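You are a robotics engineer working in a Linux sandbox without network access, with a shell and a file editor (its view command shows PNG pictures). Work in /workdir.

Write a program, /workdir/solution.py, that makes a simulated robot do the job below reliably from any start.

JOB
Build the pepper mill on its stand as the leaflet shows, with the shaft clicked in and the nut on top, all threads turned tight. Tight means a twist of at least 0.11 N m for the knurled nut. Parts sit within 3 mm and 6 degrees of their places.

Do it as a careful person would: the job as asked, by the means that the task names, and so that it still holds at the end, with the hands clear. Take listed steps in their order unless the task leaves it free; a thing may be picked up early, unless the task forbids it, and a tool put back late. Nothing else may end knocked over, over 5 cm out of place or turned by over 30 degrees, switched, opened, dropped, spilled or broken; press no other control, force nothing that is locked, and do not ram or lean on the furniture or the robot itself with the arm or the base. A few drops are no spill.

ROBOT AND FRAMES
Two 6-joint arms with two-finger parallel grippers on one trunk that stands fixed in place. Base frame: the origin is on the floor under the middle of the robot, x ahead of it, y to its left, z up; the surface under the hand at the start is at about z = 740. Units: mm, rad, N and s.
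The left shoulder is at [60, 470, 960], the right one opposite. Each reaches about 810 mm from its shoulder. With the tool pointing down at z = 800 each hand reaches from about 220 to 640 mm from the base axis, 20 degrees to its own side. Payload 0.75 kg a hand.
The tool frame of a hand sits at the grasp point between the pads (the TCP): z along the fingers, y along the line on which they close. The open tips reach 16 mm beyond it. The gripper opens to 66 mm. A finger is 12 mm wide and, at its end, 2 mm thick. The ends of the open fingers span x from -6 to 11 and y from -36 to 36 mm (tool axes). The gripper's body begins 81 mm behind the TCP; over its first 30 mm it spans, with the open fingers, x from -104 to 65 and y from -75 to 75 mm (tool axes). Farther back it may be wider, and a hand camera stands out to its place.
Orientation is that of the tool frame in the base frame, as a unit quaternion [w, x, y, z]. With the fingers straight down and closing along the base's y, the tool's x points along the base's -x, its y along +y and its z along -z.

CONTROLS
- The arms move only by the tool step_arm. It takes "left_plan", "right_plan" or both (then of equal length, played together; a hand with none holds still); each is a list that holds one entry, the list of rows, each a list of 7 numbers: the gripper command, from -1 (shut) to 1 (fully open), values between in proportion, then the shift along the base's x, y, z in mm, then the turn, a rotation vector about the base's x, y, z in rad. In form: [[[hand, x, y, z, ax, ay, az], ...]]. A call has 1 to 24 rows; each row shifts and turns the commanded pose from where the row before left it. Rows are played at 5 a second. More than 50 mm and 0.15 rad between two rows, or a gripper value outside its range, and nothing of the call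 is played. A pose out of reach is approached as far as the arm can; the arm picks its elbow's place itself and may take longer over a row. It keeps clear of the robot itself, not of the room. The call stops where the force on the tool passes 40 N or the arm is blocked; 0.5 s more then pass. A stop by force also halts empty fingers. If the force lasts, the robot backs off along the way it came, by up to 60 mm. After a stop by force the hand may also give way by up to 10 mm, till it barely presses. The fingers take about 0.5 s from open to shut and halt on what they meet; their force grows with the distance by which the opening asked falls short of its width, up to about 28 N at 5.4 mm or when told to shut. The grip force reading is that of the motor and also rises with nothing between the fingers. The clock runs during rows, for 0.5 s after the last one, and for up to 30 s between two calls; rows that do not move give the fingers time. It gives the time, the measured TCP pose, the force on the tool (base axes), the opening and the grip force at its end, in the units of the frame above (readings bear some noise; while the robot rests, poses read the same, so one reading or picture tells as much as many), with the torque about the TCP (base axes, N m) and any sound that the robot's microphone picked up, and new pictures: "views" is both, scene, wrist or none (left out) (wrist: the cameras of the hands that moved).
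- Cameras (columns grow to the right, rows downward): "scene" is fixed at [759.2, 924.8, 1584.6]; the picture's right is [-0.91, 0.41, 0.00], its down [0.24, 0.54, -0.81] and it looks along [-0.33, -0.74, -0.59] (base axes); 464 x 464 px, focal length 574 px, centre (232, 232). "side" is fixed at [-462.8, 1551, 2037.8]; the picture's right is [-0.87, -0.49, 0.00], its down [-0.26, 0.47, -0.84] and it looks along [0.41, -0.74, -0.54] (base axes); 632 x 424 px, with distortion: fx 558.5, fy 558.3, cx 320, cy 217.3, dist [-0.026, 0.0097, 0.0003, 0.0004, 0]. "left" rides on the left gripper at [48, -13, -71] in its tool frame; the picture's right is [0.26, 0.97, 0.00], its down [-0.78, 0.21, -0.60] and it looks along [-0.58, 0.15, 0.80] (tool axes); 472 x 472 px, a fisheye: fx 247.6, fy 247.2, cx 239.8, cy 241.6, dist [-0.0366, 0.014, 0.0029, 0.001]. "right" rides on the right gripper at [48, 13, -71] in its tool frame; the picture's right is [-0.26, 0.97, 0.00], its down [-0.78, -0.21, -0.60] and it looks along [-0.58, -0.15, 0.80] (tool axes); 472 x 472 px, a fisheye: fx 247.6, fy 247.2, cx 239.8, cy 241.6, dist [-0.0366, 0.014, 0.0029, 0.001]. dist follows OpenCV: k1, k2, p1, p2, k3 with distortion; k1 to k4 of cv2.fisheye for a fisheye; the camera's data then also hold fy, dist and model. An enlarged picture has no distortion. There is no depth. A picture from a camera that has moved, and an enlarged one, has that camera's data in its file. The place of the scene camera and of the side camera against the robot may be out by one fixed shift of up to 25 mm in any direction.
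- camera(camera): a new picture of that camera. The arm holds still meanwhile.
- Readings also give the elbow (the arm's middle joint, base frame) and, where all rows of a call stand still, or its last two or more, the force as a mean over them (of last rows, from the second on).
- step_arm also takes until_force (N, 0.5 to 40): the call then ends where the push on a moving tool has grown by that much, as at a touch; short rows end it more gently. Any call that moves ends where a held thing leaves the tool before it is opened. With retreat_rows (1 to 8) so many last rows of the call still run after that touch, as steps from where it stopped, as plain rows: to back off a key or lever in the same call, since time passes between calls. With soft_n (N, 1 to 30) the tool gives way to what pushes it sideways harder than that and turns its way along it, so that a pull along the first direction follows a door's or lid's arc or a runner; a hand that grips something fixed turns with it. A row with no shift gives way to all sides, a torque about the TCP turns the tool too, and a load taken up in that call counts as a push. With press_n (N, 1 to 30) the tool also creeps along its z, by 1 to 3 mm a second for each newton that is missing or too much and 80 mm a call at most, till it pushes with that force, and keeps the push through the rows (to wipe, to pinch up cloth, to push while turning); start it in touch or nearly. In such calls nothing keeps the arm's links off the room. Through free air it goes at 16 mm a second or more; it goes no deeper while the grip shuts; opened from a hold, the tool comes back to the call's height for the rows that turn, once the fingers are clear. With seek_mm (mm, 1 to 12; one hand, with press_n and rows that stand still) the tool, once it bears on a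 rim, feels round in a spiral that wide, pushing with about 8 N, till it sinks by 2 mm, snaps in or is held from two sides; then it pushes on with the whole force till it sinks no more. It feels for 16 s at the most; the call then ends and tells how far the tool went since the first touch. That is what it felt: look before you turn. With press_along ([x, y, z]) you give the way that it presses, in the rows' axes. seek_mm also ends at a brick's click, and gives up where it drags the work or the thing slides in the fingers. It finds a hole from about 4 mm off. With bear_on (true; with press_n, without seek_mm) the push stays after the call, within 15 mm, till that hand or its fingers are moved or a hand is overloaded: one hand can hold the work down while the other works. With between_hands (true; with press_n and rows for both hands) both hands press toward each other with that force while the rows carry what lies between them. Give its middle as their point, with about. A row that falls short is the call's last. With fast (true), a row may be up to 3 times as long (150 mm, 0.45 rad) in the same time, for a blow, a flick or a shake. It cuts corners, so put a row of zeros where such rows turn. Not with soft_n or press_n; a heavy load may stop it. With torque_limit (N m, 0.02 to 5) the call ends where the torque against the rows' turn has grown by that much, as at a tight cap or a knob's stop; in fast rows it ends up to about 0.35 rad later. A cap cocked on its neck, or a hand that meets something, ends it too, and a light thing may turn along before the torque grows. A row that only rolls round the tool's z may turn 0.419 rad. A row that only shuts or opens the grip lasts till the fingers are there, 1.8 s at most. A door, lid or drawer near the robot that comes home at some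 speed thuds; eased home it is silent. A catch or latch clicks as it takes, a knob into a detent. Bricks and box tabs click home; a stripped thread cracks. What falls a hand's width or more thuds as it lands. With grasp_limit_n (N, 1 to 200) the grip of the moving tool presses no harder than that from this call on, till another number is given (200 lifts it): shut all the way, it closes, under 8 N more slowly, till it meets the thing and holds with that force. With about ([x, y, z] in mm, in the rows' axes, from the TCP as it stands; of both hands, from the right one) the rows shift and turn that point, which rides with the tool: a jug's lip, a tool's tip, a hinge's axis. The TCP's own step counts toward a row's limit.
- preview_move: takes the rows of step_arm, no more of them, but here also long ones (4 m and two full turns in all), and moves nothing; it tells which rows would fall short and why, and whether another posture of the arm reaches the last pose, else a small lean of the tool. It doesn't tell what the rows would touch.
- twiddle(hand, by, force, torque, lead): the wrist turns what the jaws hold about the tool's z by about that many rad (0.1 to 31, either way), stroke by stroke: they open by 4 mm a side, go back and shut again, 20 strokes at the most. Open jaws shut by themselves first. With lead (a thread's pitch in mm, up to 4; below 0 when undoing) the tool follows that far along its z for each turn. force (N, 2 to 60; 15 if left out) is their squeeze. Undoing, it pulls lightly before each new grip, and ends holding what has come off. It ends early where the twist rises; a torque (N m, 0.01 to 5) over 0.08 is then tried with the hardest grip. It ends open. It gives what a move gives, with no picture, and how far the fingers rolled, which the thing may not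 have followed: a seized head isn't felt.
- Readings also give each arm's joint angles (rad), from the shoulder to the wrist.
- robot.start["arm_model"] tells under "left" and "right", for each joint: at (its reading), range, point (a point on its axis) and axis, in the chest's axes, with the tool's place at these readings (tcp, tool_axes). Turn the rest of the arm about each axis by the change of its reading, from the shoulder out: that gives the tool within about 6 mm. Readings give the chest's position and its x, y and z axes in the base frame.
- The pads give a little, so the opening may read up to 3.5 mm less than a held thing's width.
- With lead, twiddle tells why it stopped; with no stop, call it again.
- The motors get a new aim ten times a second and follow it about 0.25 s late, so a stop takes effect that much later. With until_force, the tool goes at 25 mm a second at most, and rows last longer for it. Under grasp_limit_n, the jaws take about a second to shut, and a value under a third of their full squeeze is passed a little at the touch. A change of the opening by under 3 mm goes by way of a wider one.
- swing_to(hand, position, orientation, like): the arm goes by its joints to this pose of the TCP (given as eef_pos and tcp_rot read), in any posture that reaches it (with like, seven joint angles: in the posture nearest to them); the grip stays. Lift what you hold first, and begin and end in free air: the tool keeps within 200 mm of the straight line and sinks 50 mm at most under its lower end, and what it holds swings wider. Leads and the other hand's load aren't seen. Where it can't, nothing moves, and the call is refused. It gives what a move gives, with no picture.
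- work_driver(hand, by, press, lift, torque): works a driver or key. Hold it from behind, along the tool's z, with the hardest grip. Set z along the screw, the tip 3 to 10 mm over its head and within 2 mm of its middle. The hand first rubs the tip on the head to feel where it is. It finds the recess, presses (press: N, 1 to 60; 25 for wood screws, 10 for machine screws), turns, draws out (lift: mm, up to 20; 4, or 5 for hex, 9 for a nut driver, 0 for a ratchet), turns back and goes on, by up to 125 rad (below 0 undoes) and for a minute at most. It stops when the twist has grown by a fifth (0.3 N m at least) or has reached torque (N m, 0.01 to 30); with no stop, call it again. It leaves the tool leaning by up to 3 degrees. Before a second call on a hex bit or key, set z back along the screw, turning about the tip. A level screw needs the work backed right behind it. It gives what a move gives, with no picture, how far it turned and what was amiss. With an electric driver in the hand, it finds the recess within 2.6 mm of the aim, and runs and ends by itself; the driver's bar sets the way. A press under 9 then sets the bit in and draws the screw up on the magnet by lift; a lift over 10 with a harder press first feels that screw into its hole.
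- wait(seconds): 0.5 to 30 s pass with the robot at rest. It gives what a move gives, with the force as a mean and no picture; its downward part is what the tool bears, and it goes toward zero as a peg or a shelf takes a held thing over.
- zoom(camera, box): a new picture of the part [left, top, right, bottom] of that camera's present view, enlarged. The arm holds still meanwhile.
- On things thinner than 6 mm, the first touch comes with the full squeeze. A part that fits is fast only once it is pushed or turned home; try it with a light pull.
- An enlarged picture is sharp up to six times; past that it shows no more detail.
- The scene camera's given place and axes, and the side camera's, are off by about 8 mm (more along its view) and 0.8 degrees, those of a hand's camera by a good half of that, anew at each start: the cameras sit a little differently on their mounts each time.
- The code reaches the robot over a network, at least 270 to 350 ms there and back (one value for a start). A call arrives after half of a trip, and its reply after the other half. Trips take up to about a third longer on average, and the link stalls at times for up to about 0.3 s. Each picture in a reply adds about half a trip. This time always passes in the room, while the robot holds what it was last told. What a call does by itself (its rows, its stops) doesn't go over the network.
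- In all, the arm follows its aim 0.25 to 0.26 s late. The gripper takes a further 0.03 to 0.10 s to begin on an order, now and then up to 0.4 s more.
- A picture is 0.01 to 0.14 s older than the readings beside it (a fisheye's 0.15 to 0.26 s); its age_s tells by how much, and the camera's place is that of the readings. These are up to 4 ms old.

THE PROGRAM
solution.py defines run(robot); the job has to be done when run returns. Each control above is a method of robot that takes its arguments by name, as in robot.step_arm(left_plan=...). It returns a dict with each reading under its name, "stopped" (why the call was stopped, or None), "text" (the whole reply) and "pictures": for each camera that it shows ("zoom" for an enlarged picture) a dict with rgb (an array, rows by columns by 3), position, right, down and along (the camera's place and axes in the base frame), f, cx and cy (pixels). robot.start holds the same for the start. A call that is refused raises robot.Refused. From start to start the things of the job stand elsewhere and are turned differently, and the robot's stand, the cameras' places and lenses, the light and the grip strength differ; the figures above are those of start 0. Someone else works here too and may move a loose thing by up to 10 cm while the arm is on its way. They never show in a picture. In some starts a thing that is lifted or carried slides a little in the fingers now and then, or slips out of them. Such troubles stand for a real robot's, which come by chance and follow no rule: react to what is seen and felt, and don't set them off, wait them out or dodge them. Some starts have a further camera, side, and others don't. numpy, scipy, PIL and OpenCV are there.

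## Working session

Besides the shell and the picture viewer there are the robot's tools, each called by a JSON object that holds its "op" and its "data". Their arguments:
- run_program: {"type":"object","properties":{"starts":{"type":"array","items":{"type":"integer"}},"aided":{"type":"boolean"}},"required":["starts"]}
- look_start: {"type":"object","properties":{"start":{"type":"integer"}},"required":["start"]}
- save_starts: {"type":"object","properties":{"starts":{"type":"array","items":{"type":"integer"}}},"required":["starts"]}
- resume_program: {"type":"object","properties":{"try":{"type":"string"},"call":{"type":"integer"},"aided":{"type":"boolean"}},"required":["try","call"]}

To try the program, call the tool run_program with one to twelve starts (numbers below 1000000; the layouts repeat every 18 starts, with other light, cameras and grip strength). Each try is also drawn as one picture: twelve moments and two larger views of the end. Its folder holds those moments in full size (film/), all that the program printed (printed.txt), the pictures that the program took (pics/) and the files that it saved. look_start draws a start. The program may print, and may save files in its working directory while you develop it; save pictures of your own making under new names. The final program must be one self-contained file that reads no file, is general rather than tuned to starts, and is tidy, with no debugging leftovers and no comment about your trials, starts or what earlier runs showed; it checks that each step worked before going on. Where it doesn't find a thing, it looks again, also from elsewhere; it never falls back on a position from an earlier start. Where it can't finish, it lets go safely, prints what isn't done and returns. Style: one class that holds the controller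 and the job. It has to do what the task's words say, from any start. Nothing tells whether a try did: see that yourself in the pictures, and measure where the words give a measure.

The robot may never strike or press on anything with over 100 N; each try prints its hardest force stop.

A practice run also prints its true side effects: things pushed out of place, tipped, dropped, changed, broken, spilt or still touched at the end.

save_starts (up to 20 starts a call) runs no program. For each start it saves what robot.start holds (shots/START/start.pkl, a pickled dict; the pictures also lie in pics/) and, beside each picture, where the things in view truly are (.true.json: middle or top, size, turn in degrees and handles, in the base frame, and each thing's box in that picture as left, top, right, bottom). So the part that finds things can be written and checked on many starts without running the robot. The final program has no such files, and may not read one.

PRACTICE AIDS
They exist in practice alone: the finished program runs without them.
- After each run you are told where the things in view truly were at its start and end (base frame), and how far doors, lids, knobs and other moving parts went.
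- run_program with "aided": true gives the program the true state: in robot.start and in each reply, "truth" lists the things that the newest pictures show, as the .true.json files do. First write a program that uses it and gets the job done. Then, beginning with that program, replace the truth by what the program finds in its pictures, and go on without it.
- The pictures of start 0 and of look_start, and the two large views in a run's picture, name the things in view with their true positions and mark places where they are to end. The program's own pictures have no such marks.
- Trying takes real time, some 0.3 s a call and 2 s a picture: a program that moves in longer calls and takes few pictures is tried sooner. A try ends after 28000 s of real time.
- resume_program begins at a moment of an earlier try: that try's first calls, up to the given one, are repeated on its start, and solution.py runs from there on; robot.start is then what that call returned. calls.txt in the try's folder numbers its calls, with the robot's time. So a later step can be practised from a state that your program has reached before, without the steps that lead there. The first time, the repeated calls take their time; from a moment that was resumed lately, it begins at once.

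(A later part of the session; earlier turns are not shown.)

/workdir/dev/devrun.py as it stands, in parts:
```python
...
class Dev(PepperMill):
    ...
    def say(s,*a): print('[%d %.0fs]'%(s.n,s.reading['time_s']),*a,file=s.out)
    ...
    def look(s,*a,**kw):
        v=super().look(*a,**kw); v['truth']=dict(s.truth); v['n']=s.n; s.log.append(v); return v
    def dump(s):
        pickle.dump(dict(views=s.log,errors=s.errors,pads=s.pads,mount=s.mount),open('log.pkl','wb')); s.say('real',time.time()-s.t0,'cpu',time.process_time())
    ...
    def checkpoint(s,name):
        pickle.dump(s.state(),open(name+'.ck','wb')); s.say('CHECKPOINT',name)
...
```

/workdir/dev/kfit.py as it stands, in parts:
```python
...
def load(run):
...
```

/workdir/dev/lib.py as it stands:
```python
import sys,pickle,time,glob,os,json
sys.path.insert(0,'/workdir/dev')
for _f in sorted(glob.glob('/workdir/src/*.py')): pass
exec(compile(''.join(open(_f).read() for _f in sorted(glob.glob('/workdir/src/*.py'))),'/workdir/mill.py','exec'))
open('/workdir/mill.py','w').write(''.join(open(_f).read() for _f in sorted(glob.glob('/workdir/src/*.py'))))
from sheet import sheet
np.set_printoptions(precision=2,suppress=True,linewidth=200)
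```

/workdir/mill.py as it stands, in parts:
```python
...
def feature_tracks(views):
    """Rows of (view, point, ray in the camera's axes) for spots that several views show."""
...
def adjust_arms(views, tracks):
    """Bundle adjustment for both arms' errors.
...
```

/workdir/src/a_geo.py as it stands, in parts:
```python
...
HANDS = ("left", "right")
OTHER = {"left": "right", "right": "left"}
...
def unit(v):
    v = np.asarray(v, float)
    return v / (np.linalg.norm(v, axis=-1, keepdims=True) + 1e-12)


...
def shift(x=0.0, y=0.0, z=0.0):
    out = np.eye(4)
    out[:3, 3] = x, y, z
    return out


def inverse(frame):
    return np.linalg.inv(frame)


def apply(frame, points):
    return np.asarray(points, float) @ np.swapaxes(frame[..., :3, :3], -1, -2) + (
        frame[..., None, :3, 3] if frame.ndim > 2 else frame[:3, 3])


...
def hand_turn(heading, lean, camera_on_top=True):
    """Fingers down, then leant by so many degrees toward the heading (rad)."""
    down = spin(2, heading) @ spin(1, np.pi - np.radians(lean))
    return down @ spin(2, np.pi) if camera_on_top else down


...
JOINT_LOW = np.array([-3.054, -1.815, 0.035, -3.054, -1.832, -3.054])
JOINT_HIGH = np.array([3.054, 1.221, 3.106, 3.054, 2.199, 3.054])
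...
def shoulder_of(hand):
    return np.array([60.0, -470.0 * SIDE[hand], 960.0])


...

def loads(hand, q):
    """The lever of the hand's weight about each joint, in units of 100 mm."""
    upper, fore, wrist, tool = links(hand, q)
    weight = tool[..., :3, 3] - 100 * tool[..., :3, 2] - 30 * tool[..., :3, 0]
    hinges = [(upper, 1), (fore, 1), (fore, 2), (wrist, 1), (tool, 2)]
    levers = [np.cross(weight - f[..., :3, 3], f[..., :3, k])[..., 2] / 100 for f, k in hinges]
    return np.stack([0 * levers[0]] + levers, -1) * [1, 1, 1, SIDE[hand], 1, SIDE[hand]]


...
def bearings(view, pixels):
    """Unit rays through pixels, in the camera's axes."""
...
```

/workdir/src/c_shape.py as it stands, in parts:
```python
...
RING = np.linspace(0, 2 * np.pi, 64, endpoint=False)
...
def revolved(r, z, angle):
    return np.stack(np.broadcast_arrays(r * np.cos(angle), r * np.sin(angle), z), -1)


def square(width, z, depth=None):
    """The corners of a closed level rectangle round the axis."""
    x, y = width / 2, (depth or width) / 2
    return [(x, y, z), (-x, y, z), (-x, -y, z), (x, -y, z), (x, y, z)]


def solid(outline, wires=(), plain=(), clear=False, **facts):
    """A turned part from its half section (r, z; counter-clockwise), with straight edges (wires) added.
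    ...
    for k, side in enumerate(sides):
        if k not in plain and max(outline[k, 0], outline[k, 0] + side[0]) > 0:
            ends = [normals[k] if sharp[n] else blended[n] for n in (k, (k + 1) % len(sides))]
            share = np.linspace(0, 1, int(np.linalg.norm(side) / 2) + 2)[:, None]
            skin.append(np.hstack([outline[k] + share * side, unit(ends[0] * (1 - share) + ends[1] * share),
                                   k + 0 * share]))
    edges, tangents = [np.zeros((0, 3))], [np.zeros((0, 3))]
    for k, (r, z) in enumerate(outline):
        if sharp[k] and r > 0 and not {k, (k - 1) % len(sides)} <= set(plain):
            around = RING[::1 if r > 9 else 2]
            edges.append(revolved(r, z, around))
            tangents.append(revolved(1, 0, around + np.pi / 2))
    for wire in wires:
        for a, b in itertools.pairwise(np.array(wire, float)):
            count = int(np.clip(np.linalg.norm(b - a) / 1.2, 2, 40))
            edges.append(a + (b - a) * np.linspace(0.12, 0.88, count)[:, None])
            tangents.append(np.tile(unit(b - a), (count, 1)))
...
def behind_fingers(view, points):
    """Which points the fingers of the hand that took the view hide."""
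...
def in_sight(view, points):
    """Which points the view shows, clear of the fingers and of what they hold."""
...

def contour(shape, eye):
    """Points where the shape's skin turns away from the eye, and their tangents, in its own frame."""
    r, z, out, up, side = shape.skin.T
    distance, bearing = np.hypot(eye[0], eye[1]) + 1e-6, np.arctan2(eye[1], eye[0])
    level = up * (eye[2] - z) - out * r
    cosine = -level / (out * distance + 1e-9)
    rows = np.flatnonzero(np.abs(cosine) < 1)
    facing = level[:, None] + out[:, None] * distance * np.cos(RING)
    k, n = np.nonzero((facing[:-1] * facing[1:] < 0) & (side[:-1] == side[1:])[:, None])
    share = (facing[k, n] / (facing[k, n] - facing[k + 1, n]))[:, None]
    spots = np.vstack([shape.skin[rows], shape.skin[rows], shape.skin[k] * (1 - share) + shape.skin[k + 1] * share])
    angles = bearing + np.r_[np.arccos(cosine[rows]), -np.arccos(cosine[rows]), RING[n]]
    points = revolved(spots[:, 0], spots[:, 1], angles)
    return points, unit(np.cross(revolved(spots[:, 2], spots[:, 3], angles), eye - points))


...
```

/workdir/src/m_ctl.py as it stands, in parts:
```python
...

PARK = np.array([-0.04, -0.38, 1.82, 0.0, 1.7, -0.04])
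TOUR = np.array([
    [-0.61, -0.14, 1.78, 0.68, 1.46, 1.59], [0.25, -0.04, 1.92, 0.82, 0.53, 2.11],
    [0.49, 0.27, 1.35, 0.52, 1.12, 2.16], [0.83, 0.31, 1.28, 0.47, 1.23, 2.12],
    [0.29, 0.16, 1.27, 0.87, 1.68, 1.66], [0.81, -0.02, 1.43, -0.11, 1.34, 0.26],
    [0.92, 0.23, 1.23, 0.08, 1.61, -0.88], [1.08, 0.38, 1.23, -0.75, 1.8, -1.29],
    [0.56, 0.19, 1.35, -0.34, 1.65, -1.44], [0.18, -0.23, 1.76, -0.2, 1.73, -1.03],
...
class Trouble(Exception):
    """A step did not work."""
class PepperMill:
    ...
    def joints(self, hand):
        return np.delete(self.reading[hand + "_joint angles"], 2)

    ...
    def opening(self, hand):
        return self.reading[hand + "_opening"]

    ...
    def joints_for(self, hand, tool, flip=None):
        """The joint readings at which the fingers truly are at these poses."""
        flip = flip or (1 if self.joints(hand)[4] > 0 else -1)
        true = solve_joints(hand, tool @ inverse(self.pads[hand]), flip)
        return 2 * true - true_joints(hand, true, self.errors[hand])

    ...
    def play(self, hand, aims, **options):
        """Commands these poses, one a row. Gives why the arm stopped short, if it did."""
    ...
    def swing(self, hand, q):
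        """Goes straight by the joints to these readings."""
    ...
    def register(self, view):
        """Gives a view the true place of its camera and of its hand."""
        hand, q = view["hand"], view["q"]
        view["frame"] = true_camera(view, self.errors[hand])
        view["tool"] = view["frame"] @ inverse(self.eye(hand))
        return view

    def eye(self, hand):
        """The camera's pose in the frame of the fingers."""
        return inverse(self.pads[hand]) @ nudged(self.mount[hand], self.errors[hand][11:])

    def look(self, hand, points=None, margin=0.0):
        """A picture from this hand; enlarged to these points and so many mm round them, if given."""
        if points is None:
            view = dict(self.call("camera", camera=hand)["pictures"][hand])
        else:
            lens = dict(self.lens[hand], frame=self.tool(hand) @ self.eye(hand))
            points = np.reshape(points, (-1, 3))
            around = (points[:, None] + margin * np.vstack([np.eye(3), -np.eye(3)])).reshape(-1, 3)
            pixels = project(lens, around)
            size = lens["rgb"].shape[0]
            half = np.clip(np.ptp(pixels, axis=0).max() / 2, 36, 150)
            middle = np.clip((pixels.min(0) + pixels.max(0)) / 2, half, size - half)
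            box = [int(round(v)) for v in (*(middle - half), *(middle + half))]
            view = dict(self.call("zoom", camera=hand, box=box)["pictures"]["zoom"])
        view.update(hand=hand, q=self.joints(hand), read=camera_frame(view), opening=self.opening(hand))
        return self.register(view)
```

View /workdir/v/a.png

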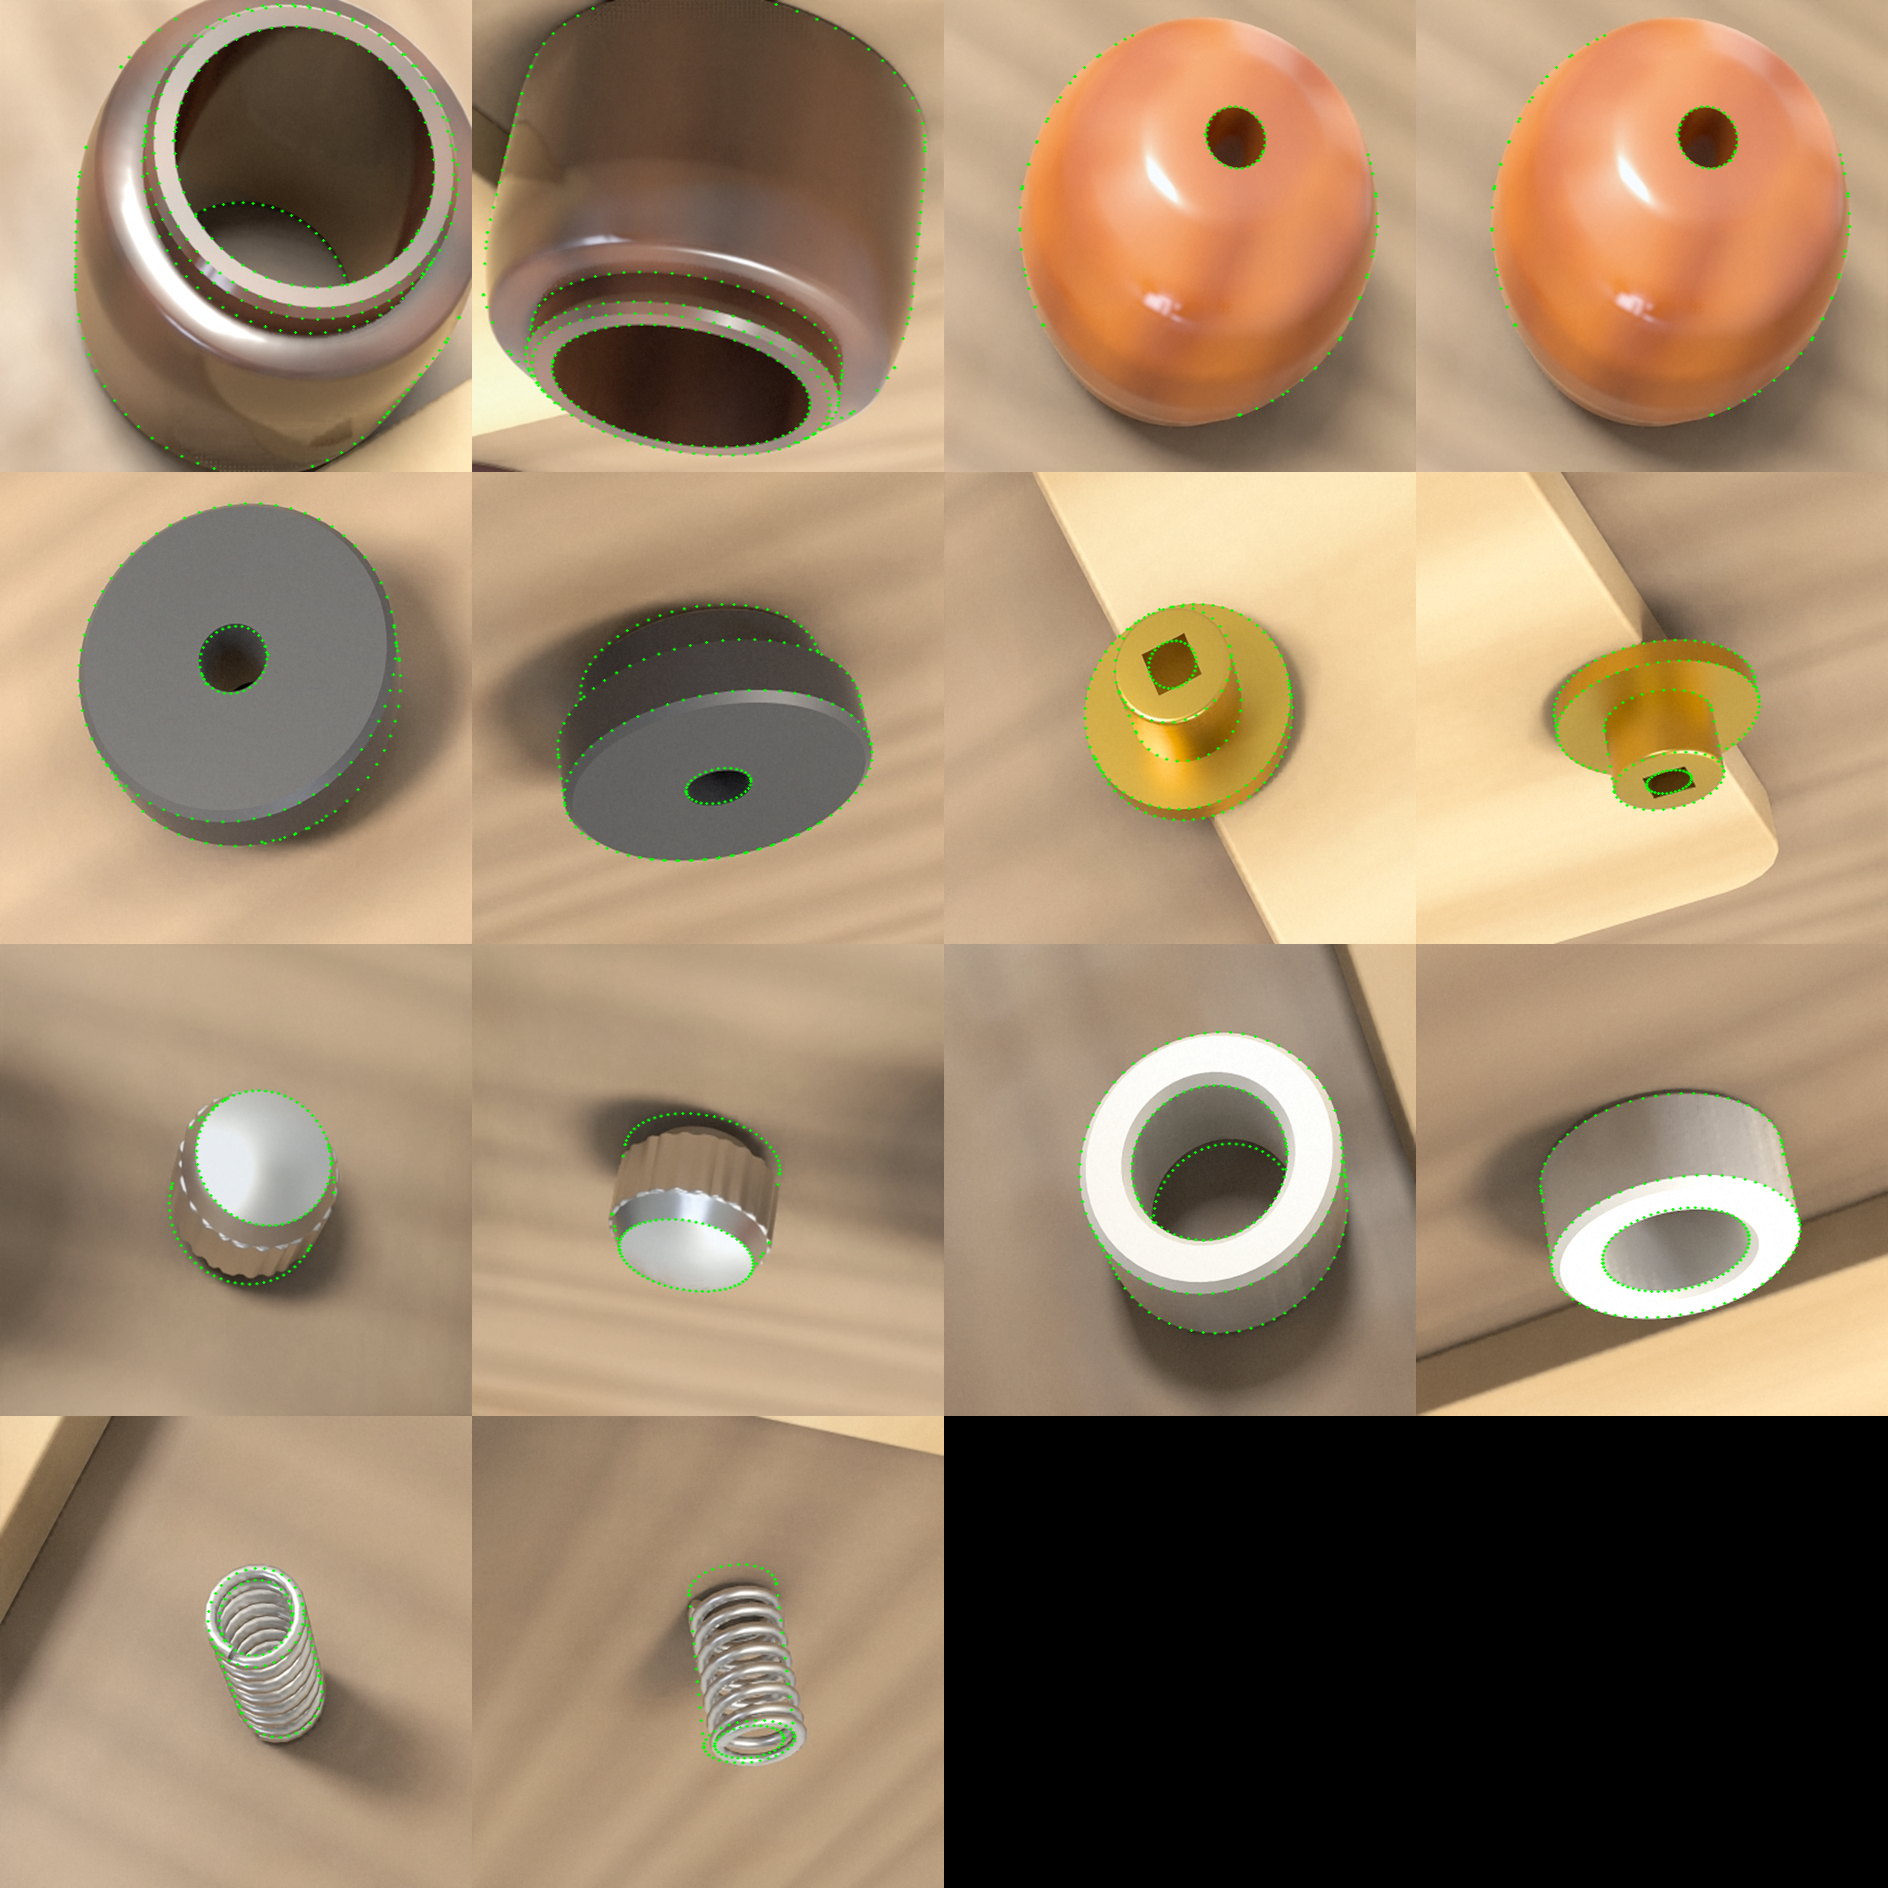

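```bash
cd /workdir; rm v/a.png; python3 dev/prof2.py
```

```text
shaft 0.3533664936653185
shaft 0.3978310365229441 0.5741713372131212 [ 14.4   18.28  26.     9.     3.06  32.44   5.28 205.32   2.66 220.2 ] [ 589.6  -366.24  739.01] 0.5543839185154398 -121.72062744296554
stand 0.604075246099451
stand 0.6014395676939736 0.6597835081595687 [137.76 108.4   15.2 ] [359.33 -66.2  741.67] 1.3657405991547302 -178.10314970409343
```

View /workdir/v/a.png

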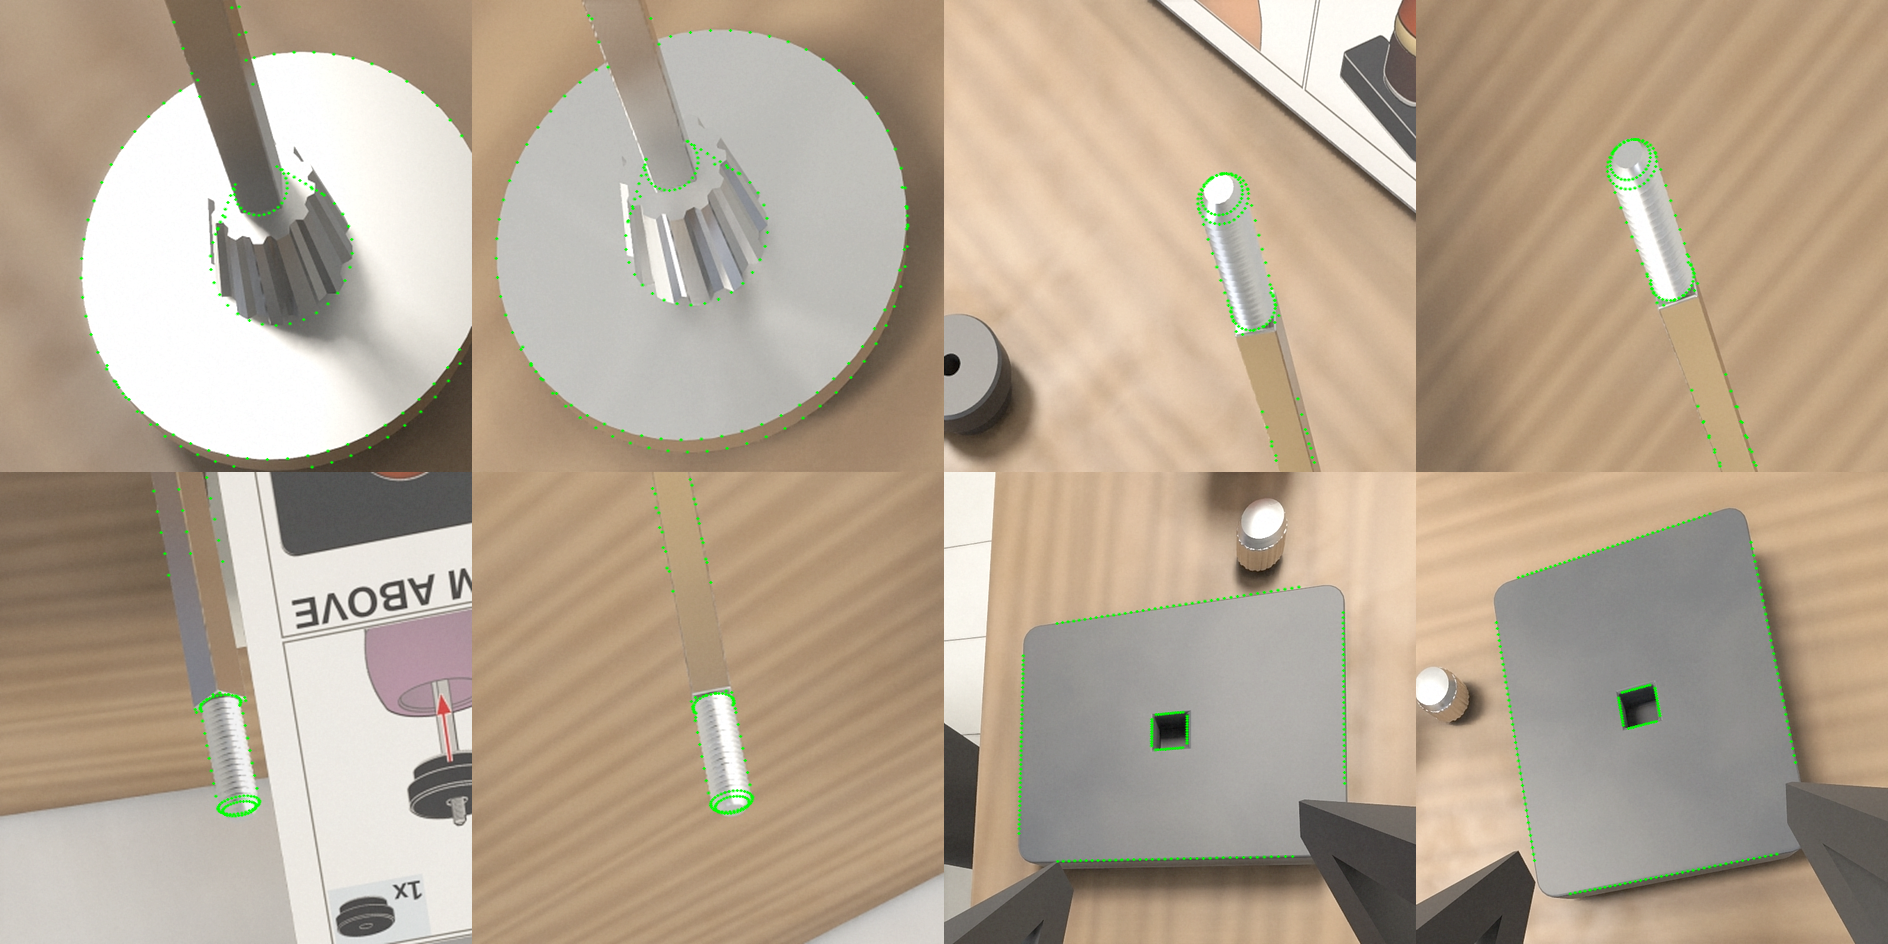

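```bash
cd /workdir; cat > src/d_parts.py <<'E'
# ------------------------------------------------------------------ the parts

TABLE = 740.0
BOARD = 10.0
SOCKET = [16.7, 5, 20.8, 5, 20.8, 0]
ROD = 5.2


def spigot(z):
    return [20.3, z, 20.3, z + 4, 19.3, z + 5, 16.7, z + 5]


SHAPES = {
    "stand": solid([0, 0, 89, 0, 89, 22, 0, 22], [square(15.2, 22), square(138.5, 22, 108.5)], (0, 1, 2), True),
    "shaft": solid([0, 0, 7, 0, 7, 12, 26, 12, 26, 16, 9, 16, 6.5, 30, 2.6, 30, 2.6, 205, 2.5, 205, 2.5, 219,
                    1.6, 220, 0, 220],
                   [[(x, y, z), (x, y, z + 35)] for x, y, _ in square(ROD, 0)[:4] for z in range(30, 205, 35)]
                   + [square(ROD, 205)], (0, 1, 6, 7, 8)),
    "ring": solid([9.5, 0, 16, 0, 16, 13, 15, 14, 10.5, 14, 9.5, 13]),
    "spring": solid([4.4, 0, 5.9, 0, 5.9, 21.5, 4.4, 21.5]),
    "foot": solid([16.7, 0, 27.8, 0, 28.2, 4, 28.2, 25, 27.4, 32, 25.7, 35, 23.7, 36] + spigot(36)),
    "band": solid(SOCKET + [26, 0, 27.3, 2.5, 27.8, 7, 27.3, 11, 25.8, 13.6] + spigot(14)),
    "waist": solid(SOCKET + [26.6, 0, 23.4, 10, 22.3, 22.5, 23.1, 35, 25.7, 45] + spigot(45)),
    "window": solid(SOCKET + [26.8, 0, 26.8, 24, 20.3, 24, 20.3, 29, 16.7, 29], clear=True),
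    "shoulder": solid(SOCKET + [26.7, 0, 27.7, 5, 28.1, 10, 27.5, 18, 25.4, 26, 23.2, 29, 21.3, 30, 17.7, 30,
                                16.7, 29]),
    "bush": solid([4.1, 0, 15.8, 0, 15.8, 8, 19.5, 8, 19.5, 15.2, 18.7, 16, 4.1, 16]),
    "plate": solid([2.8, 0, 13, 0, 13, 3, 6.9, 3, 6.9, 12, 2.8, 12], [square(5.7, 12), square(5.7, 0)], (4, 5, 0)),
    "head": solid([4, 5, 14, 5, 14, 0, 20.1, 0, 25.1, 7, 27.7, 14, 28, 20, 26.3, 28, 22.6, 35, 16.2, 41, 10, 44.7,
                   4, 46]),
    "nut": solid([2.5, 0, 8, 0, 8, 3, 10.9, 3, 10.9, 13, 10.2, 13, 9.1, 16.6, 5, 17.7, 0, 18, 0, 12, 2.5, 12]),
}


E
sed -i 's/\[square(5.7, 12), square(5.7, 0)\], (4, 5, 0))/[square(5.7, 12), square(5.7, 0)], (5,))/; ' src/d_parts.py
python3 - <<'E'
s=open('/workdir/src/c_shape.py').read()
s=s.replace("if sharp[k] and r > 0 and not {k, (k - 1) % len(sides)} <= set(plain):","if sharp[k] and r > 0 and not {k, (k - 1) % len(sides)} & set(plain):")
open('/workdir/src/c_shape.py','w').write(s)
s=open('/workdir/src/d_parts.py').read()
s=s.replace("+ [square(ROD, 205)], (0, 1, 6, 7, 8)),","+ [square(ROD, 205)], (1, 6, 7, 8)),")
open('/workdir/src/d_parts.py','w').write(s)
E
cat >> src/m_ctl.py <<'E'
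    def look_down(self, spot, margin, hands=HANDS):
        """An enlarged picture of the table round the spot, from a safe height."""
        target = np.array([spot[0], spot[1], TABLE + 10])
        rim = target + revolved(margin, 0, RING[::8])
        options = []
        for hand in hands:
            inward = unit((shoulder_of(hand) - target) * [1, 1, 0])
            for heading, lean, back in itertools.product(RING[::4], (8, 20, 32), (0, 60, 120, 180, 240)):
                tool = hand_turn(heading, lean)
                tool[:3, 3] = target + back * inward - apply(tool, self.eye(hand)[:3, 3])
                tool[2, 3] = SAFE_HEIGHT
                q = self.joints_for(hand, tool, 1)
                if within_range(q) and q[4] > 0.4:
                    view = dict(self.lens[hand], tool=tool, frame=tool @ self.eye(hand), opening=self.opening(hand))
                    travel = np.abs(q - self.joints(hand)).sum()
                    options.append((back / 40 + 0.3 * travel - 20 * in_sight(view, rim).mean(), hand, q))
        if not options:
            raise Trouble("no view of the table at %.0f, %.0f" % tuple(spot[:2]))
        _, hand, q = min(options, key=lambda option: option[0])
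        self.park(OTHER[hand])
        self.swing(hand, q)
        return self.look(hand, rim)

    def park(self, hand):
        if np.abs(self.joints(hand) - PARK).max() > 0.1:
            self.swing(hand, PARK)

    def calibrate(self):
        """Finds both arms' joint errors from pictures of the table taken in many postures."""
        views = []
        for hand in HANDS:
            self.play(hand, [shift(z=max(0, SAFE_HEIGHT + 20 - self.aim[hand][2, 3])) @ self.aim[hand]])
            self.park(hand)
        for hand in HANDS:
            for q in TOUR:
                self.swing(hand, q)
                views.append(self.look(hand))
            self.park(hand)
        for view in views:
            view["free"] = free_pixels(view)
        self.errors, _, _, counts = adjust_arms(views, feature_tracks(views))
        return [self.register(view) for view in views]

E
python3 - <<'E'
s=open('/workdir/src/m_ctl.py').read()
s=s.replace("PARK = np","SAFE_HEIGHT = 1040.0\nPARK = np")
s=s.replace("        return self.register(view)\n    def look_down","        return self.register(view)\n\n    def look_down")
open('/workdir/src/m_ctl.py','w').write(s)
s=open('/workdir/src/a_geo.py').read()
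s=s.replace('''def loads(hand, q):''','''def within_range(q, margin=0.08):
    return ((q > JOINT_LOW + margin) & (q < JOINT_HIGH - margin)).all(-1)


def loads(hand, q):''')
open('/workdir/src/a_geo.py','w').write(s)
s=open('/workdir/src/c_shape.py').read()
s=s.replace('''def contour(shape, eye):''','''def free_pixels(view):
    """A mask of the pixels that show the room and not the hand."""
    rows, columns = view["rgb"].shape[:2]
    rays = bearings(view, np.dstack(np.meshgrid(np.arange(2, columns, 4), np.arange(2, rows, 4))))
    points = apply(view["frame"], rays * 300)
    free = ~behind_fingers(view, points) & (apply(inverse(view["tool"]), points)[..., 2] > 0) & (rays[..., 2] > 0.45)
    return cv2.resize(cv2.erode(free.astype(np.uint8), np.ones((7, 7))), (columns, rows),
                      interpolation=cv2.INTER_NEAREST)


def contour(shape, eye):''')
open('/workdir/src/c_shape.py','w').write(s)
E
cat > solution.py <<'E'
import sys; sys.path.insert(0,'/workdir/dev')
from devrun import *
def run(robot):
    d=Dev(robot)
    try:
        V=d.calibrate(); d.checkpoint('cal')
        for k,y in enumerate((575,345,115,-115,-345,-575)):
            for x in (355,585)[::1 if k%2 else -1]:
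                t=time.process_time(); v=d.look_down((x,y),150); d.say(x,y,v['hand'],v['q'],v['frame'][:3,3],time.process_time()-t)
        for h in HANDS: d.park(h)
        d.checkpoint('survey')
    finally: d.dump()
E
python3 -c "
import sys; sys.path.insert(0,'dev')
from lib import *
V=pickle.load(open('runs/008_start0/log.pkl','rb'))['views']
t=time.time(); m=[free_pixels(V[i]) for i in(3,14)]; print(time.time()-t,[x.mean() for x in m],V[3]['free'].mean())"
```

```text
0.013901948928833008 [np.float64(0.48003447285262857), np.float64(0.483912668773341)] 0.6584449511634588
```

{"op": "run_program", "data": {"starts": [1,5,7,8,11,16,9,0], "aided": true}}

```text
start 1: the program ran to its end; ended at 121 s after 89 calls; force stops 0; side effects: none; picture: runs/013_start1/film.png
truly, at the start (base frame, mm): mill stand middle [379.0, -143.0, 751.0], turned 7.0 degrees; grinding ring middle [319.0, -363.0, 755.0], turned 129.0 degrees; mill spring middle [262.0, -175.0, 751.0], turned 166.0 degrees; mill foot middle [367.0, 237.0, 770.0], turned 122.0 degrees; mill band middle [343.0, -21.0, 749.0], turned 9.0 degrees; mill waist middle [516.0, -133.0, 765.0], turned -143.0 degrees; mill window middle [450.0, 366.0, 762.0], turned -157.0 degrees; mill shoulder middle [531.0, 106.0, 761.0], turned 94.0 degrees; guide bush middle [429.0, -393.0, 758.0], turned 52.0 degrees; drive plate middle [453.0, -285.0, 756.0], turned 147.0 degrees; mill head middle [558.0, 246.0, 768.0], turned 68.0 degrees; mill shaft middle [310.0, -464.0, 850.0], turned -5.0 degrees; knurled nut middle [266.0, -358.0, 749.0], turned 170.0 degrees; mill works board middle [416.0, -424.0, 751.0], turned -89.0 degrees; mill body board middle [441.0, 203.0, 745.0], turned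 -100.0 degrees; pepper mill leaflet middle [741.0, -168.0, 873.0], turned -71.0 degrees
truly, at the end (base frame, mm): mill stand middle [379.0, -143.0, 751.0], turned 7.0 degrees; grinding ring middle [319.0, -363.0, 755.0], turned 129.0 degrees; mill spring middle [262.0, -175.0, 751.0], turned 166.0 degrees; mill foot middle [367.0, 237.0, 770.0], turned 122.0 degrees; mill band middle [343.0, -21.0, 749.0], turned 9.0 degrees; mill waist middle [516.0, -133.0, 765.0], turned -143.0 degrees; mill window middle [450.0, 366.0, 762.0], turned -157.0 degrees; mill shoulder middle [531.0, 106.0, 761.0], turned 94.0 degrees; guide bush middle [429.0, -393.0, 758.0], turned 52.0 degrees; drive plate middle [453.0, -285.0, 756.0], turned 147.0 degrees; mill head middle [558.0, 246.0, 768.0], turned 68.0 degrees; mill shaft middle [310.0, -464.0, 850.0], turned -5.0 degrees; knurled nut middle [266.0, -358.0, 749.0], turned 170.0 degrees; mill works board middle [416.0, -424.0, 751.0], turned -89.0 degrees

start 5: the program ran to its end; ended at 118 s after 90 calls; force stops 0; side effects: none; picture: runs/013_start5/film.png
truly, at the start (base frame, mm): mill stand middle [552.0, 4.0, 751.0], turned -12.0 degrees; grinding ring middle [503.0, -308.0, 757.0], turned -70.0 degrees; mill spring middle [414.0, -404.0, 761.0], turned 177.0 degrees; mill foot middle [592.0, 325.0, 760.0], turned 67.0 degrees; mill band middle [529.0, 506.0, 759.0], turned 17.0 degrees; mill waist middle [332.0, 85.0, 765.0], turned -47.0 degrees; mill window middle [464.0, 342.0, 764.0], turned 126.0 degrees; mill shoulder middle [323.0, 342.0, 755.0], turned 61.0 degrees; guide bush middle [315.0, -131.0, 748.0], turned 53.0 degrees; drive plate middle [286.0, -208.0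, 746.0], turned -5.0 degrees; mill head middle [320.0, 247.0, 763.0], turned 48.0 degrees; mill shaft middle [483.0, -544.0, 755.0], turned -179.0 degrees; knurled nut middle [428.0, -162.0, 759.0], turned 16.0 degrees; mill body board middle [469.0, 360.0, 745.0], turned -88.0 degrees; mill works board middle [455.0, -260.0, 751.0], turned -90.0 degrees
truly, at the end (base frame, mm): mill stand middle [552.0, 4.0, 751.0], turned -12.0 degrees; grinding ring middle [503.0, -308.0, 757.0], turned -70.0 degrees; mill spring middle [414.0, -404.0, 761.0], turned 177.0 degrees; mill foot middle [592.0, 325.0, 760.0], turned 67.0 degrees; mill band middle [529.0, 506.0, 759.0], turned 17.0 degrees; mill waist middle [332.0, 85.0, 765.0], turned -47.0 degrees; mill window middle [464.0, 342.0, 764.0], turned 126.0 degrees; mill shoulder middle [323.0, 342.0, 755.0], turned 61.0 degrees; guide bush middle [315.0, -131.0, 748.0], turned 53.0 degrees; drive plate middle [286.0, -208.0, 746.0], turned -5.0 degrees; mill head middle [320.0, 247.0, 763.0], turned 48.0 degrees; mill shaft middle [483.0, -544.0, 755.0], turned -179.0 degrees; knurled nut middle [428.0, -162.0, 759.0], turned 16.0 degrees; checked napkin middle [415.0, -633.0, 754.0], its own corners [[449.0, -603.0, 741.0], [471.0, -727.0, 741.0], [439.0, -585.0, 750.0], [351.0, -538.0, 741.0]], 31% lying open; mill body board middle [469.0, 360.0, 745.0], turned -88.0 degrees; mill works board middle [455.0, -260.0, 751.0], turned -90.0 degrees

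start 7: the program ran to its end; ended at 114 s after 90 calls; force stops 0; side effects: none; picture: runs/013_start7/film.png
truly, at the start (base frame, mm): mill stand middle [448.0, 75.0, 751.0], turned 26.0 degrees; grinding ring middle [360.0, -72.0, 747.0], turned 160.0 degrees; mill spring middle [647.0, -283.0, 751.0], turned -111.0 degrees; mill foot middle [441.0, 593.0, 760.0], turned -37.0 degrees; mill band middle [458.0, 378.0, 759.0], turned 91.0 degrees; mill waist middle [557.0, 240.0, 771.0], turned -79.0 degrees; mill window middle [633.0, 549.0, 754.0], turned 42.0 degrees; mill shoulder middle [535.0, 324.0, 765.0], turned 1.0 degrees; guide bush middle [637.0, -69.0, 748.0], turned -14.0 degrees; drive plate middle [589.0, -265.0, 756.0], turned -62.0 degrees; mill head middle [636.0, 115.0, 763.0], turned 85.0 degrees; mill shaft middle [271.0, -139.0, 735.0], turned -83.0 degrees; knurled nut middle [628.0, -363.0, 749.0], turned -22.0 degrees; mill works board middle [505.0, -210.0, 751.0], turned -90.0 degrees; mill body board middle [505.0, 410.0, 745.0], turned -90.0 degrees
truly, at the end (base frame, mm): mill stand middle [448.0, 75.0, 751.0], turned 26.0 degrees; grinding ring middle [360.0, -72.0, 747.0], turned 160.0 degrees; mill spring middle [647.0, -283.0, 751.0], turned -111.0 degrees; mill foot middle [441.0, 593.0, 760.0], turned -37.0 degrees; mill band middle [458.0, 378.0, 759.0], turned 91.0 degrees; mill waist middle [557.0, 240.0, 771.0], turned -79.0 degrees; mill window middle [633.0, 549.0, 754.0], turned 42.0 degrees; mill shoulder middle [535.0, 324.0, 765.0], turned 1.0 degrees; guide bush middle [637.0, -69.0, 748.0], turned -14.0 degrees; drive plate middle [589.0, -265.0, 756.0], turned -62.0 degrees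; mill head middle [636.0, 115.0, 763.0], turned 85.0 degrees; mill shaft middle [271.0, -139.0, 735.0], turned -83.0 degrees; knurled nut middle [628.0, -363.0, 749.0], turned -22.0 degrees; checked napkin middle [461.0, -582.0, 755.0], its own corners [[486.0, -548.0, 741.0], [522.0, -675.0, 741.0], [487.0, -539.0, 749.0], [402.0, -487.0, 741.0]], 31% lying open; mill body board middle [505.0, 410.0, 745.0], turned -90.0 degrees

start 8: the program ran to its end; ended at 118 s after 90 calls; force stops 0; side effects: none; picture: runs/013_start8/film.png
truly, at the start (base frame, mm): mill stand middle [359.0, -121.0, 751.0], turned -158.0 degrees; grinding ring middle [559.0, -496.0, 747.0], turned -131.0 degrees; mill spring middle [265.0, -334.0, 751.0], turned -111.0 degrees; mill foot middle [523.0, 293.0, 767.0], turned 135.0 degrees; mill band middle [535.0, -12.0, 749.0], turned -142.0 degrees; mill waist middle [273.0, 89.0, 765.0], turned 103.0 degrees; mill window middle [342.0, 281.0, 764.0], turned -177.0 degrees; mill shoulder middle [427.0, 297.0, 765.0], turned -157.0 degrees; guide bush middle [460.0, -263.0, 754.0], turned 49.0 degrees; drive plate middle [424.0, -374.0, 756.0], turned 31.0 degrees; mill head middle [505.0, 173.0, 773.0], turned 82.0 degrees; mill shaft middle [387.0, -558.0, 860.0], turned -6.0 degrees; knurled nut middle [539.0, -329.0, 749.0], turned -152.0 degrees; mill works board middle [434.0, -431.0, 751.0], turned -77.0 degrees; mill body board middle [427.0, 202.0, 745.0], turned -85.0 degrees; pepper mill leaflet middle [714.0, -51.0, 873.0], turned -89.0 degrees
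truly, at the end (base frame, mm): mill stand middle [359.0, -121.0, 751.0], turned -158.0 degrees; grinding ring middle [559.0, -496.0, 747.0], turned -131.0 degrees; mill spring middle [265.0, -334.0, 751.0], turned -111.0 degrees; mill foot middle [523.0, 293.0, 767.0], turned 135.0 degrees; mill band middle [535.0, -12.0, 749.0], turned -142.0 degrees; mill waist middle [273.0, 89.0, 765.0], turned 103.0 degrees; mill window middle [342.0, 281.0, 764.0], turned -177.0 degrees; mill shoulder middle [427.0, 297.0, 765.0], turned -157.0 degrees; guide bush middle [460.0, -263.0, 754.0], turned 49.0 degrees; drive plate middle [424.0, -374.0, 756.0], turned 31.0 degrees; mill head middle [505.0, 173.0, 773.0], turned 82.0 degrees; mill shaft middle [387.0, -558.0, 860.0], turned -6.0 degrees; knurled nut middle [539.0, -329.0, 749.0], turned -152.0 degrees; mill works board middle [434.0, -431.0, 751.0], turned -77.0 degrees

start 11: the program ran to its end; ended at 120 s after 91 calls; force stops 0; side effects: none; picture: runs/013_start11/film.png
truly, at the start (base frame, mm): mill stand middle [439.0, 19.0, 751.0], turned 119.0 degrees; grinding ring middle [562.0, -156.0, 747.0], turned -62.0 degrees; mill spring middle [570.0, -394.0, 746.0], turned 98.0 degrees; mill foot middle [396.0, 491.0, 760.0], turned -63.0 degrees; mill band middle [602.0, 300.0, 755.0], turned 17.0 degrees; mill waist middle [594.0, -58.0, 765.0], turned -131.0 degrees; mill window middle [597.0, 408.0, 760.0], turned 95.0 degrees; mill shoulder middle [319.0, 215.0, 755.0], turned -112.0 degrees; guide bush middle [454.0, -489.0, 748.0], turned 155.0 degrees; drive plate middle [487.0, -256.0, 756.0], turned -88.0 degrees; mill head middle [319.0, 374.0, 763.0], turned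 2.0 degrees; mill shaft middle [479.0, -140.0, 850.0], turned -162.0 degrees; knurled nut middle [405.0, -287.0, 759.0], turned 124.0 degrees; mill body board middle [489.0, 308.0, 745.0], turned -88.0 degrees; mill works board middle [464.0, -316.0, 751.0], turned -87.0 degrees
truly, at the end (base frame, mm): mill stand middle [439.0, 19.0, 751.0], turned 119.0 degrees; grinding ring middle [562.0, -156.0, 747.0], turned -62.0 degrees; mill spring middle [570.0, -394.0, 746.0], turned 98.0 degrees; mill foot middle [396.0, 491.0, 760.0], turned -63.0 degrees; mill band middle [602.0, 300.0, 755.0], turned 17.0 degrees; mill waist middle [594.0, -58.0, 765.0], turned -131.0 degrees; mill window middle [597.0, 408.0, 760.0], turned 95.0 degrees; mill shoulder middle [319.0, 215.0, 755.0], turned -112.0 degrees; guide bush middle [454.0, -489.0, 748.0], turned 155.0 degrees; drive plate middle [487.0, -256.0, 756.0], turned -88.0 degrees; mill head middle [319.0, 374.0, 763.0], turned 2.0 degrees; mill shaft middle [479.0, -140.0, 850.0], turned -162.0 degrees; knurled nut middle [405.0, -287.0, 759.0], turned 124.0 degrees; checked napkin middle [411.0, -682.0, 755.0], its own corners [[436.0, -649.0, 741.0], [472.0, -775.0, 741.0], [437.0, -639.0, 749.0], [352.0, -587.0, 741.0]], 31% lying open; mill works board middle [464.0, -316.0, 751.0], turned -87.0 degrees; mill body board middle [489.0, 308.0, 745.0], turned -88.0 degrees

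start 16: the program ran to its end; ended at 121 s after 90 calls; force stops 0; side effects: none; picture: runs/013_start16/film.png
truly, at the start (base frame, mm): mill stand middle [368.0, 14.0, 751.0], turned 3.0 degrees; grinding ring middle [327.0, -141.0, 747.0], turned 155.0 degrees; mill spring middle [401.0, -143.0, 751.0], turned -105.0 degrees; mill foot middle [580.0, 216.0, 760.0], turned 16.0 degrees; mill band middle [597.0, 61.0, 749.0], turned -145.0 degrees; mill waist middle [593.0, -75.0, 765.0], turned 115.0 degrees; mill window middle [488.0, 400.0, 764.0], turned 28.0 degrees; mill shoulder middle [444.0, 251.0, 765.0], turned 67.0 degrees; guide bush middle [572.0, -522.0, 748.0], turned 6.0 degrees; drive plate middle [513.0, -296.0, 753.0], turned -134.0 degrees; mill head middle [324.0, 233.0, 763.0], turned -109.0 degrees; mill shaft middle [316.0, -482.0, 860.0], turned -160.0 degrees; knurled nut middle [439.0, -242.0, 759.0], turned 24.0 degrees; mill body board middle [455.0, 260.0, 745.0], turned -90.0 degrees; mill works board middle [396.0, -374.0, 751.0], turned -103.0 degrees
truly, at the end (base frame, mm): mill stand middle [368.0, 14.0, 751.0], turned 3.0 degrees; grinding ring middle [327.0, -141.0, 747.0], turned 155.0 degrees; mill spring middle [401.0, -143.0, 751.0], turned -105.0 degrees; mill foot middle [580.0, 216.0, 760.0], turned 16.0 degrees; mill band middle [597.0, 61.0, 749.0], turned -145.0 degrees; mill waist middle [593.0, -75.0, 765.0], turned 115.0 degrees; mill window middle [488.0, 400.0, 764.0], turned 28.0 degrees; mill shoulder middle [444.0, 251.0, 765.0], turned 67.0 degrees; guide bush middle [572.0, -522.0, 748.0], turned 6.0 degrees; drive plate middle [513.0, -296.0, 753.0], turned -134.0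 degrees; mill head middle [324.0, 233.0, 763.0], turned -109.0 degrees; mill shaft middle [316.0, -482.0, 860.0], turned -160.0 degrees; knurled nut middle [439.0, -242.0, 759.0], turned 24.0 degrees; mill works board middle [396.0, -374.0, 751.0], turned -103.0 degrees; checked napkin middle [411.0, -732.0, 755.0], its own corners [[436.0, -699.0, 741.0], [472.0, -825.0, 741.0], [437.0, -689.0, 749.0], [352.0, -637.0, 741.0]], 31% lying open; mill body board middle [455.0, 260.0, 745.0], turned -90.0 degrees

start 9: the program ran to its end; ended at 114 s after 90 calls; force stops 0; side effects: none; picture: runs/013_start9/film.png
truly, at the start (base frame, mm): mill stand middle [356.0, -65.0, 751.0], turned -178.0 degrees; grinding ring middle [317.0, -310.0, 747.0], turned 126.0 degrees; mill spring middle [427.0, -538.0, 751.0], turned 179.0 degrees; mill foot middle [501.0, 439.0, 760.0], turned -165.0 degrees; mill band middle [306.0, 141.0, 749.0], turned 5.0 degrees; mill waist middle [389.0, 98.0, 772.0], turned 144.0 degrees; mill window middle [594.0, 165.0, 754.0], turned 160.0 degrees; mill shoulder middle [589.0, 299.0, 755.0], turned 78.0 degrees; guide bush middle [563.0, -151.0, 748.0], turned -64.0 degrees; drive plate middle [465.0, -201.0, 756.0], turned 174.0 degrees; mill head middle [593.0, 56.0, 763.0], turned -134.0 degrees; mill shaft middle [587.0, -365.0, 850.0], turned -128.0 degrees; knurled nut middle [392.0, 30.0, 749.0], turned -152.0 degrees; mill body board middle [455.0, 260.0, 745.0], turned -90.0 degrees; mill works board middle [430.0, -347.0, 751.0], turned -92.0 degrees
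truly, at the end (base frame, mm): mill stand middle [356.0, -65.0, 751.0], turned -178.0 degrees; grinding ring middle [317.0, -310.0, 747.0], turned 126.0 degrees; mill spring middle [427.0, -538.0, 751.0], turned 179.0 degrees; mill foot middle [501.0, 439.0, 760.0], turned -165.0 degrees; mill band middle [306.0, 141.0, 749.0], turned 5.0 degrees; mill waist middle [389.0, 98.0, 772.0], turned 144.0 degrees; mill window middle [594.0, 165.0, 754.0], turned 160.0 degrees; mill shoulder middle [589.0, 299.0, 755.0], turned 78.0 degrees; guide bush middle [563.0, -151.0, 748.0], turned -64.0 degrees; drive plate middle [465.0, -201.0, 756.0], turned 174.0 degrees; mill head middle [593.0, 56.0, 763.0], turned -134.0 degrees; mill shaft middle [587.0, -365.0, 850.0], turned -128.0 degrees; knurled nut middle [392.0, 30.0, 749.0], turned -152.0 degrees; mill works board middle [430.0, -347.0, 751.0], turned -92.0 degrees; checked napkin middle [411.0, -732.0, 755.0], its own corners [[436.0, -699.0, 741.0], [472.0, -825.0, 741.0], [437.0, -689.0, 749.0], [352.0, -637.0, 741.0]], 31% lying open; mill body board middle [455.0, 260.0, 745.0], turned -90.0 degrees

start 0: the program ran to its end; ended at 118 s after 91 calls; force stops 0; side effects: none; picture: runs/013_start0/film.png
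truly, at the start (base frame, mm): mill stand middle [557.0, -150.0, 751.0], turned -121.0 degrees; grinding ring middle [462.0, -639.0, 747.0], turned -92.0 degrees; mill spring middle [388.0, -18.0, 751.0], turned 174.0 degrees; mill foot middle [568.0, 283.0, 766.0], turned -135.0 degrees; mill band middle [322.0, 145.0, 749.0], turned 23.0 degrees; mill waist middle [460.0, 26.0, 775.0], turned -86.0 degrees; mill window middle [353.0, 288.0, 762.0], turned -141.0 degrees; mill shoulder middle [589.0, 14.0, 755.0], turned 65.0 degrees; guide bush middle [325.0, -235.0, 748.0], turned 147.0 degrees; drive plate middle [493.0, -422.0, 756.0], turned -123.0 degrees; mill head middle [308.0, -79.0, 763.0], turned -95.0 degrees; mill shaft middle [554.0, -305.0, 850.0], turned 153.0 degrees; knurled nut middle [390.0, -253.0, 749.0], turned 12.0 degrees; mill body board middle [455.0, 160.0, 745.0], turned -90.0 degrees; mill works board middle [448.0, -470.0, 751.0], turned -83.0 degrees
truly, at the end (base frame, mm): mill stand middle [557.0, -150.0, 751.0], turned -121.0 degrees; grinding ring middle [462.0, -639.0, 747.0], turned -92.0 degrees; mill spring middle [388.0, -18.0, 751.0], turned 174.0 degrees; mill foot middle [568.0, 283.0, 766.0], turned -135.0 degrees; mill band middle [322.0, 145.0, 749.0], turned 23.0 degrees; mill waist middle [460.0, 26.0, 775.0], turned -86.0 degrees; mill window middle [353.0, 288.0, 762.0], turned -141.0 degrees; mill shoulder middle [589.0, 14.0, 755.0], turned 65.0 degrees; guide bush middle [325.0, -235.0, 748.0], turned 147.0 degrees; drive plate middle [493.0, -422.0, 756.0], turned -123.0 degrees; mill head middle [308.0, -79.0, 763.0], turned -95.0 degrees; mill shaft middle [554.0, -305.0, 850.0], turned 153.0 degrees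; knurled nut middle [390.0, -253.0, 749.0], turned 12.0 degrees; mill works board middle [448.0, -470.0, 751.0], turned -83.0 degrees
```

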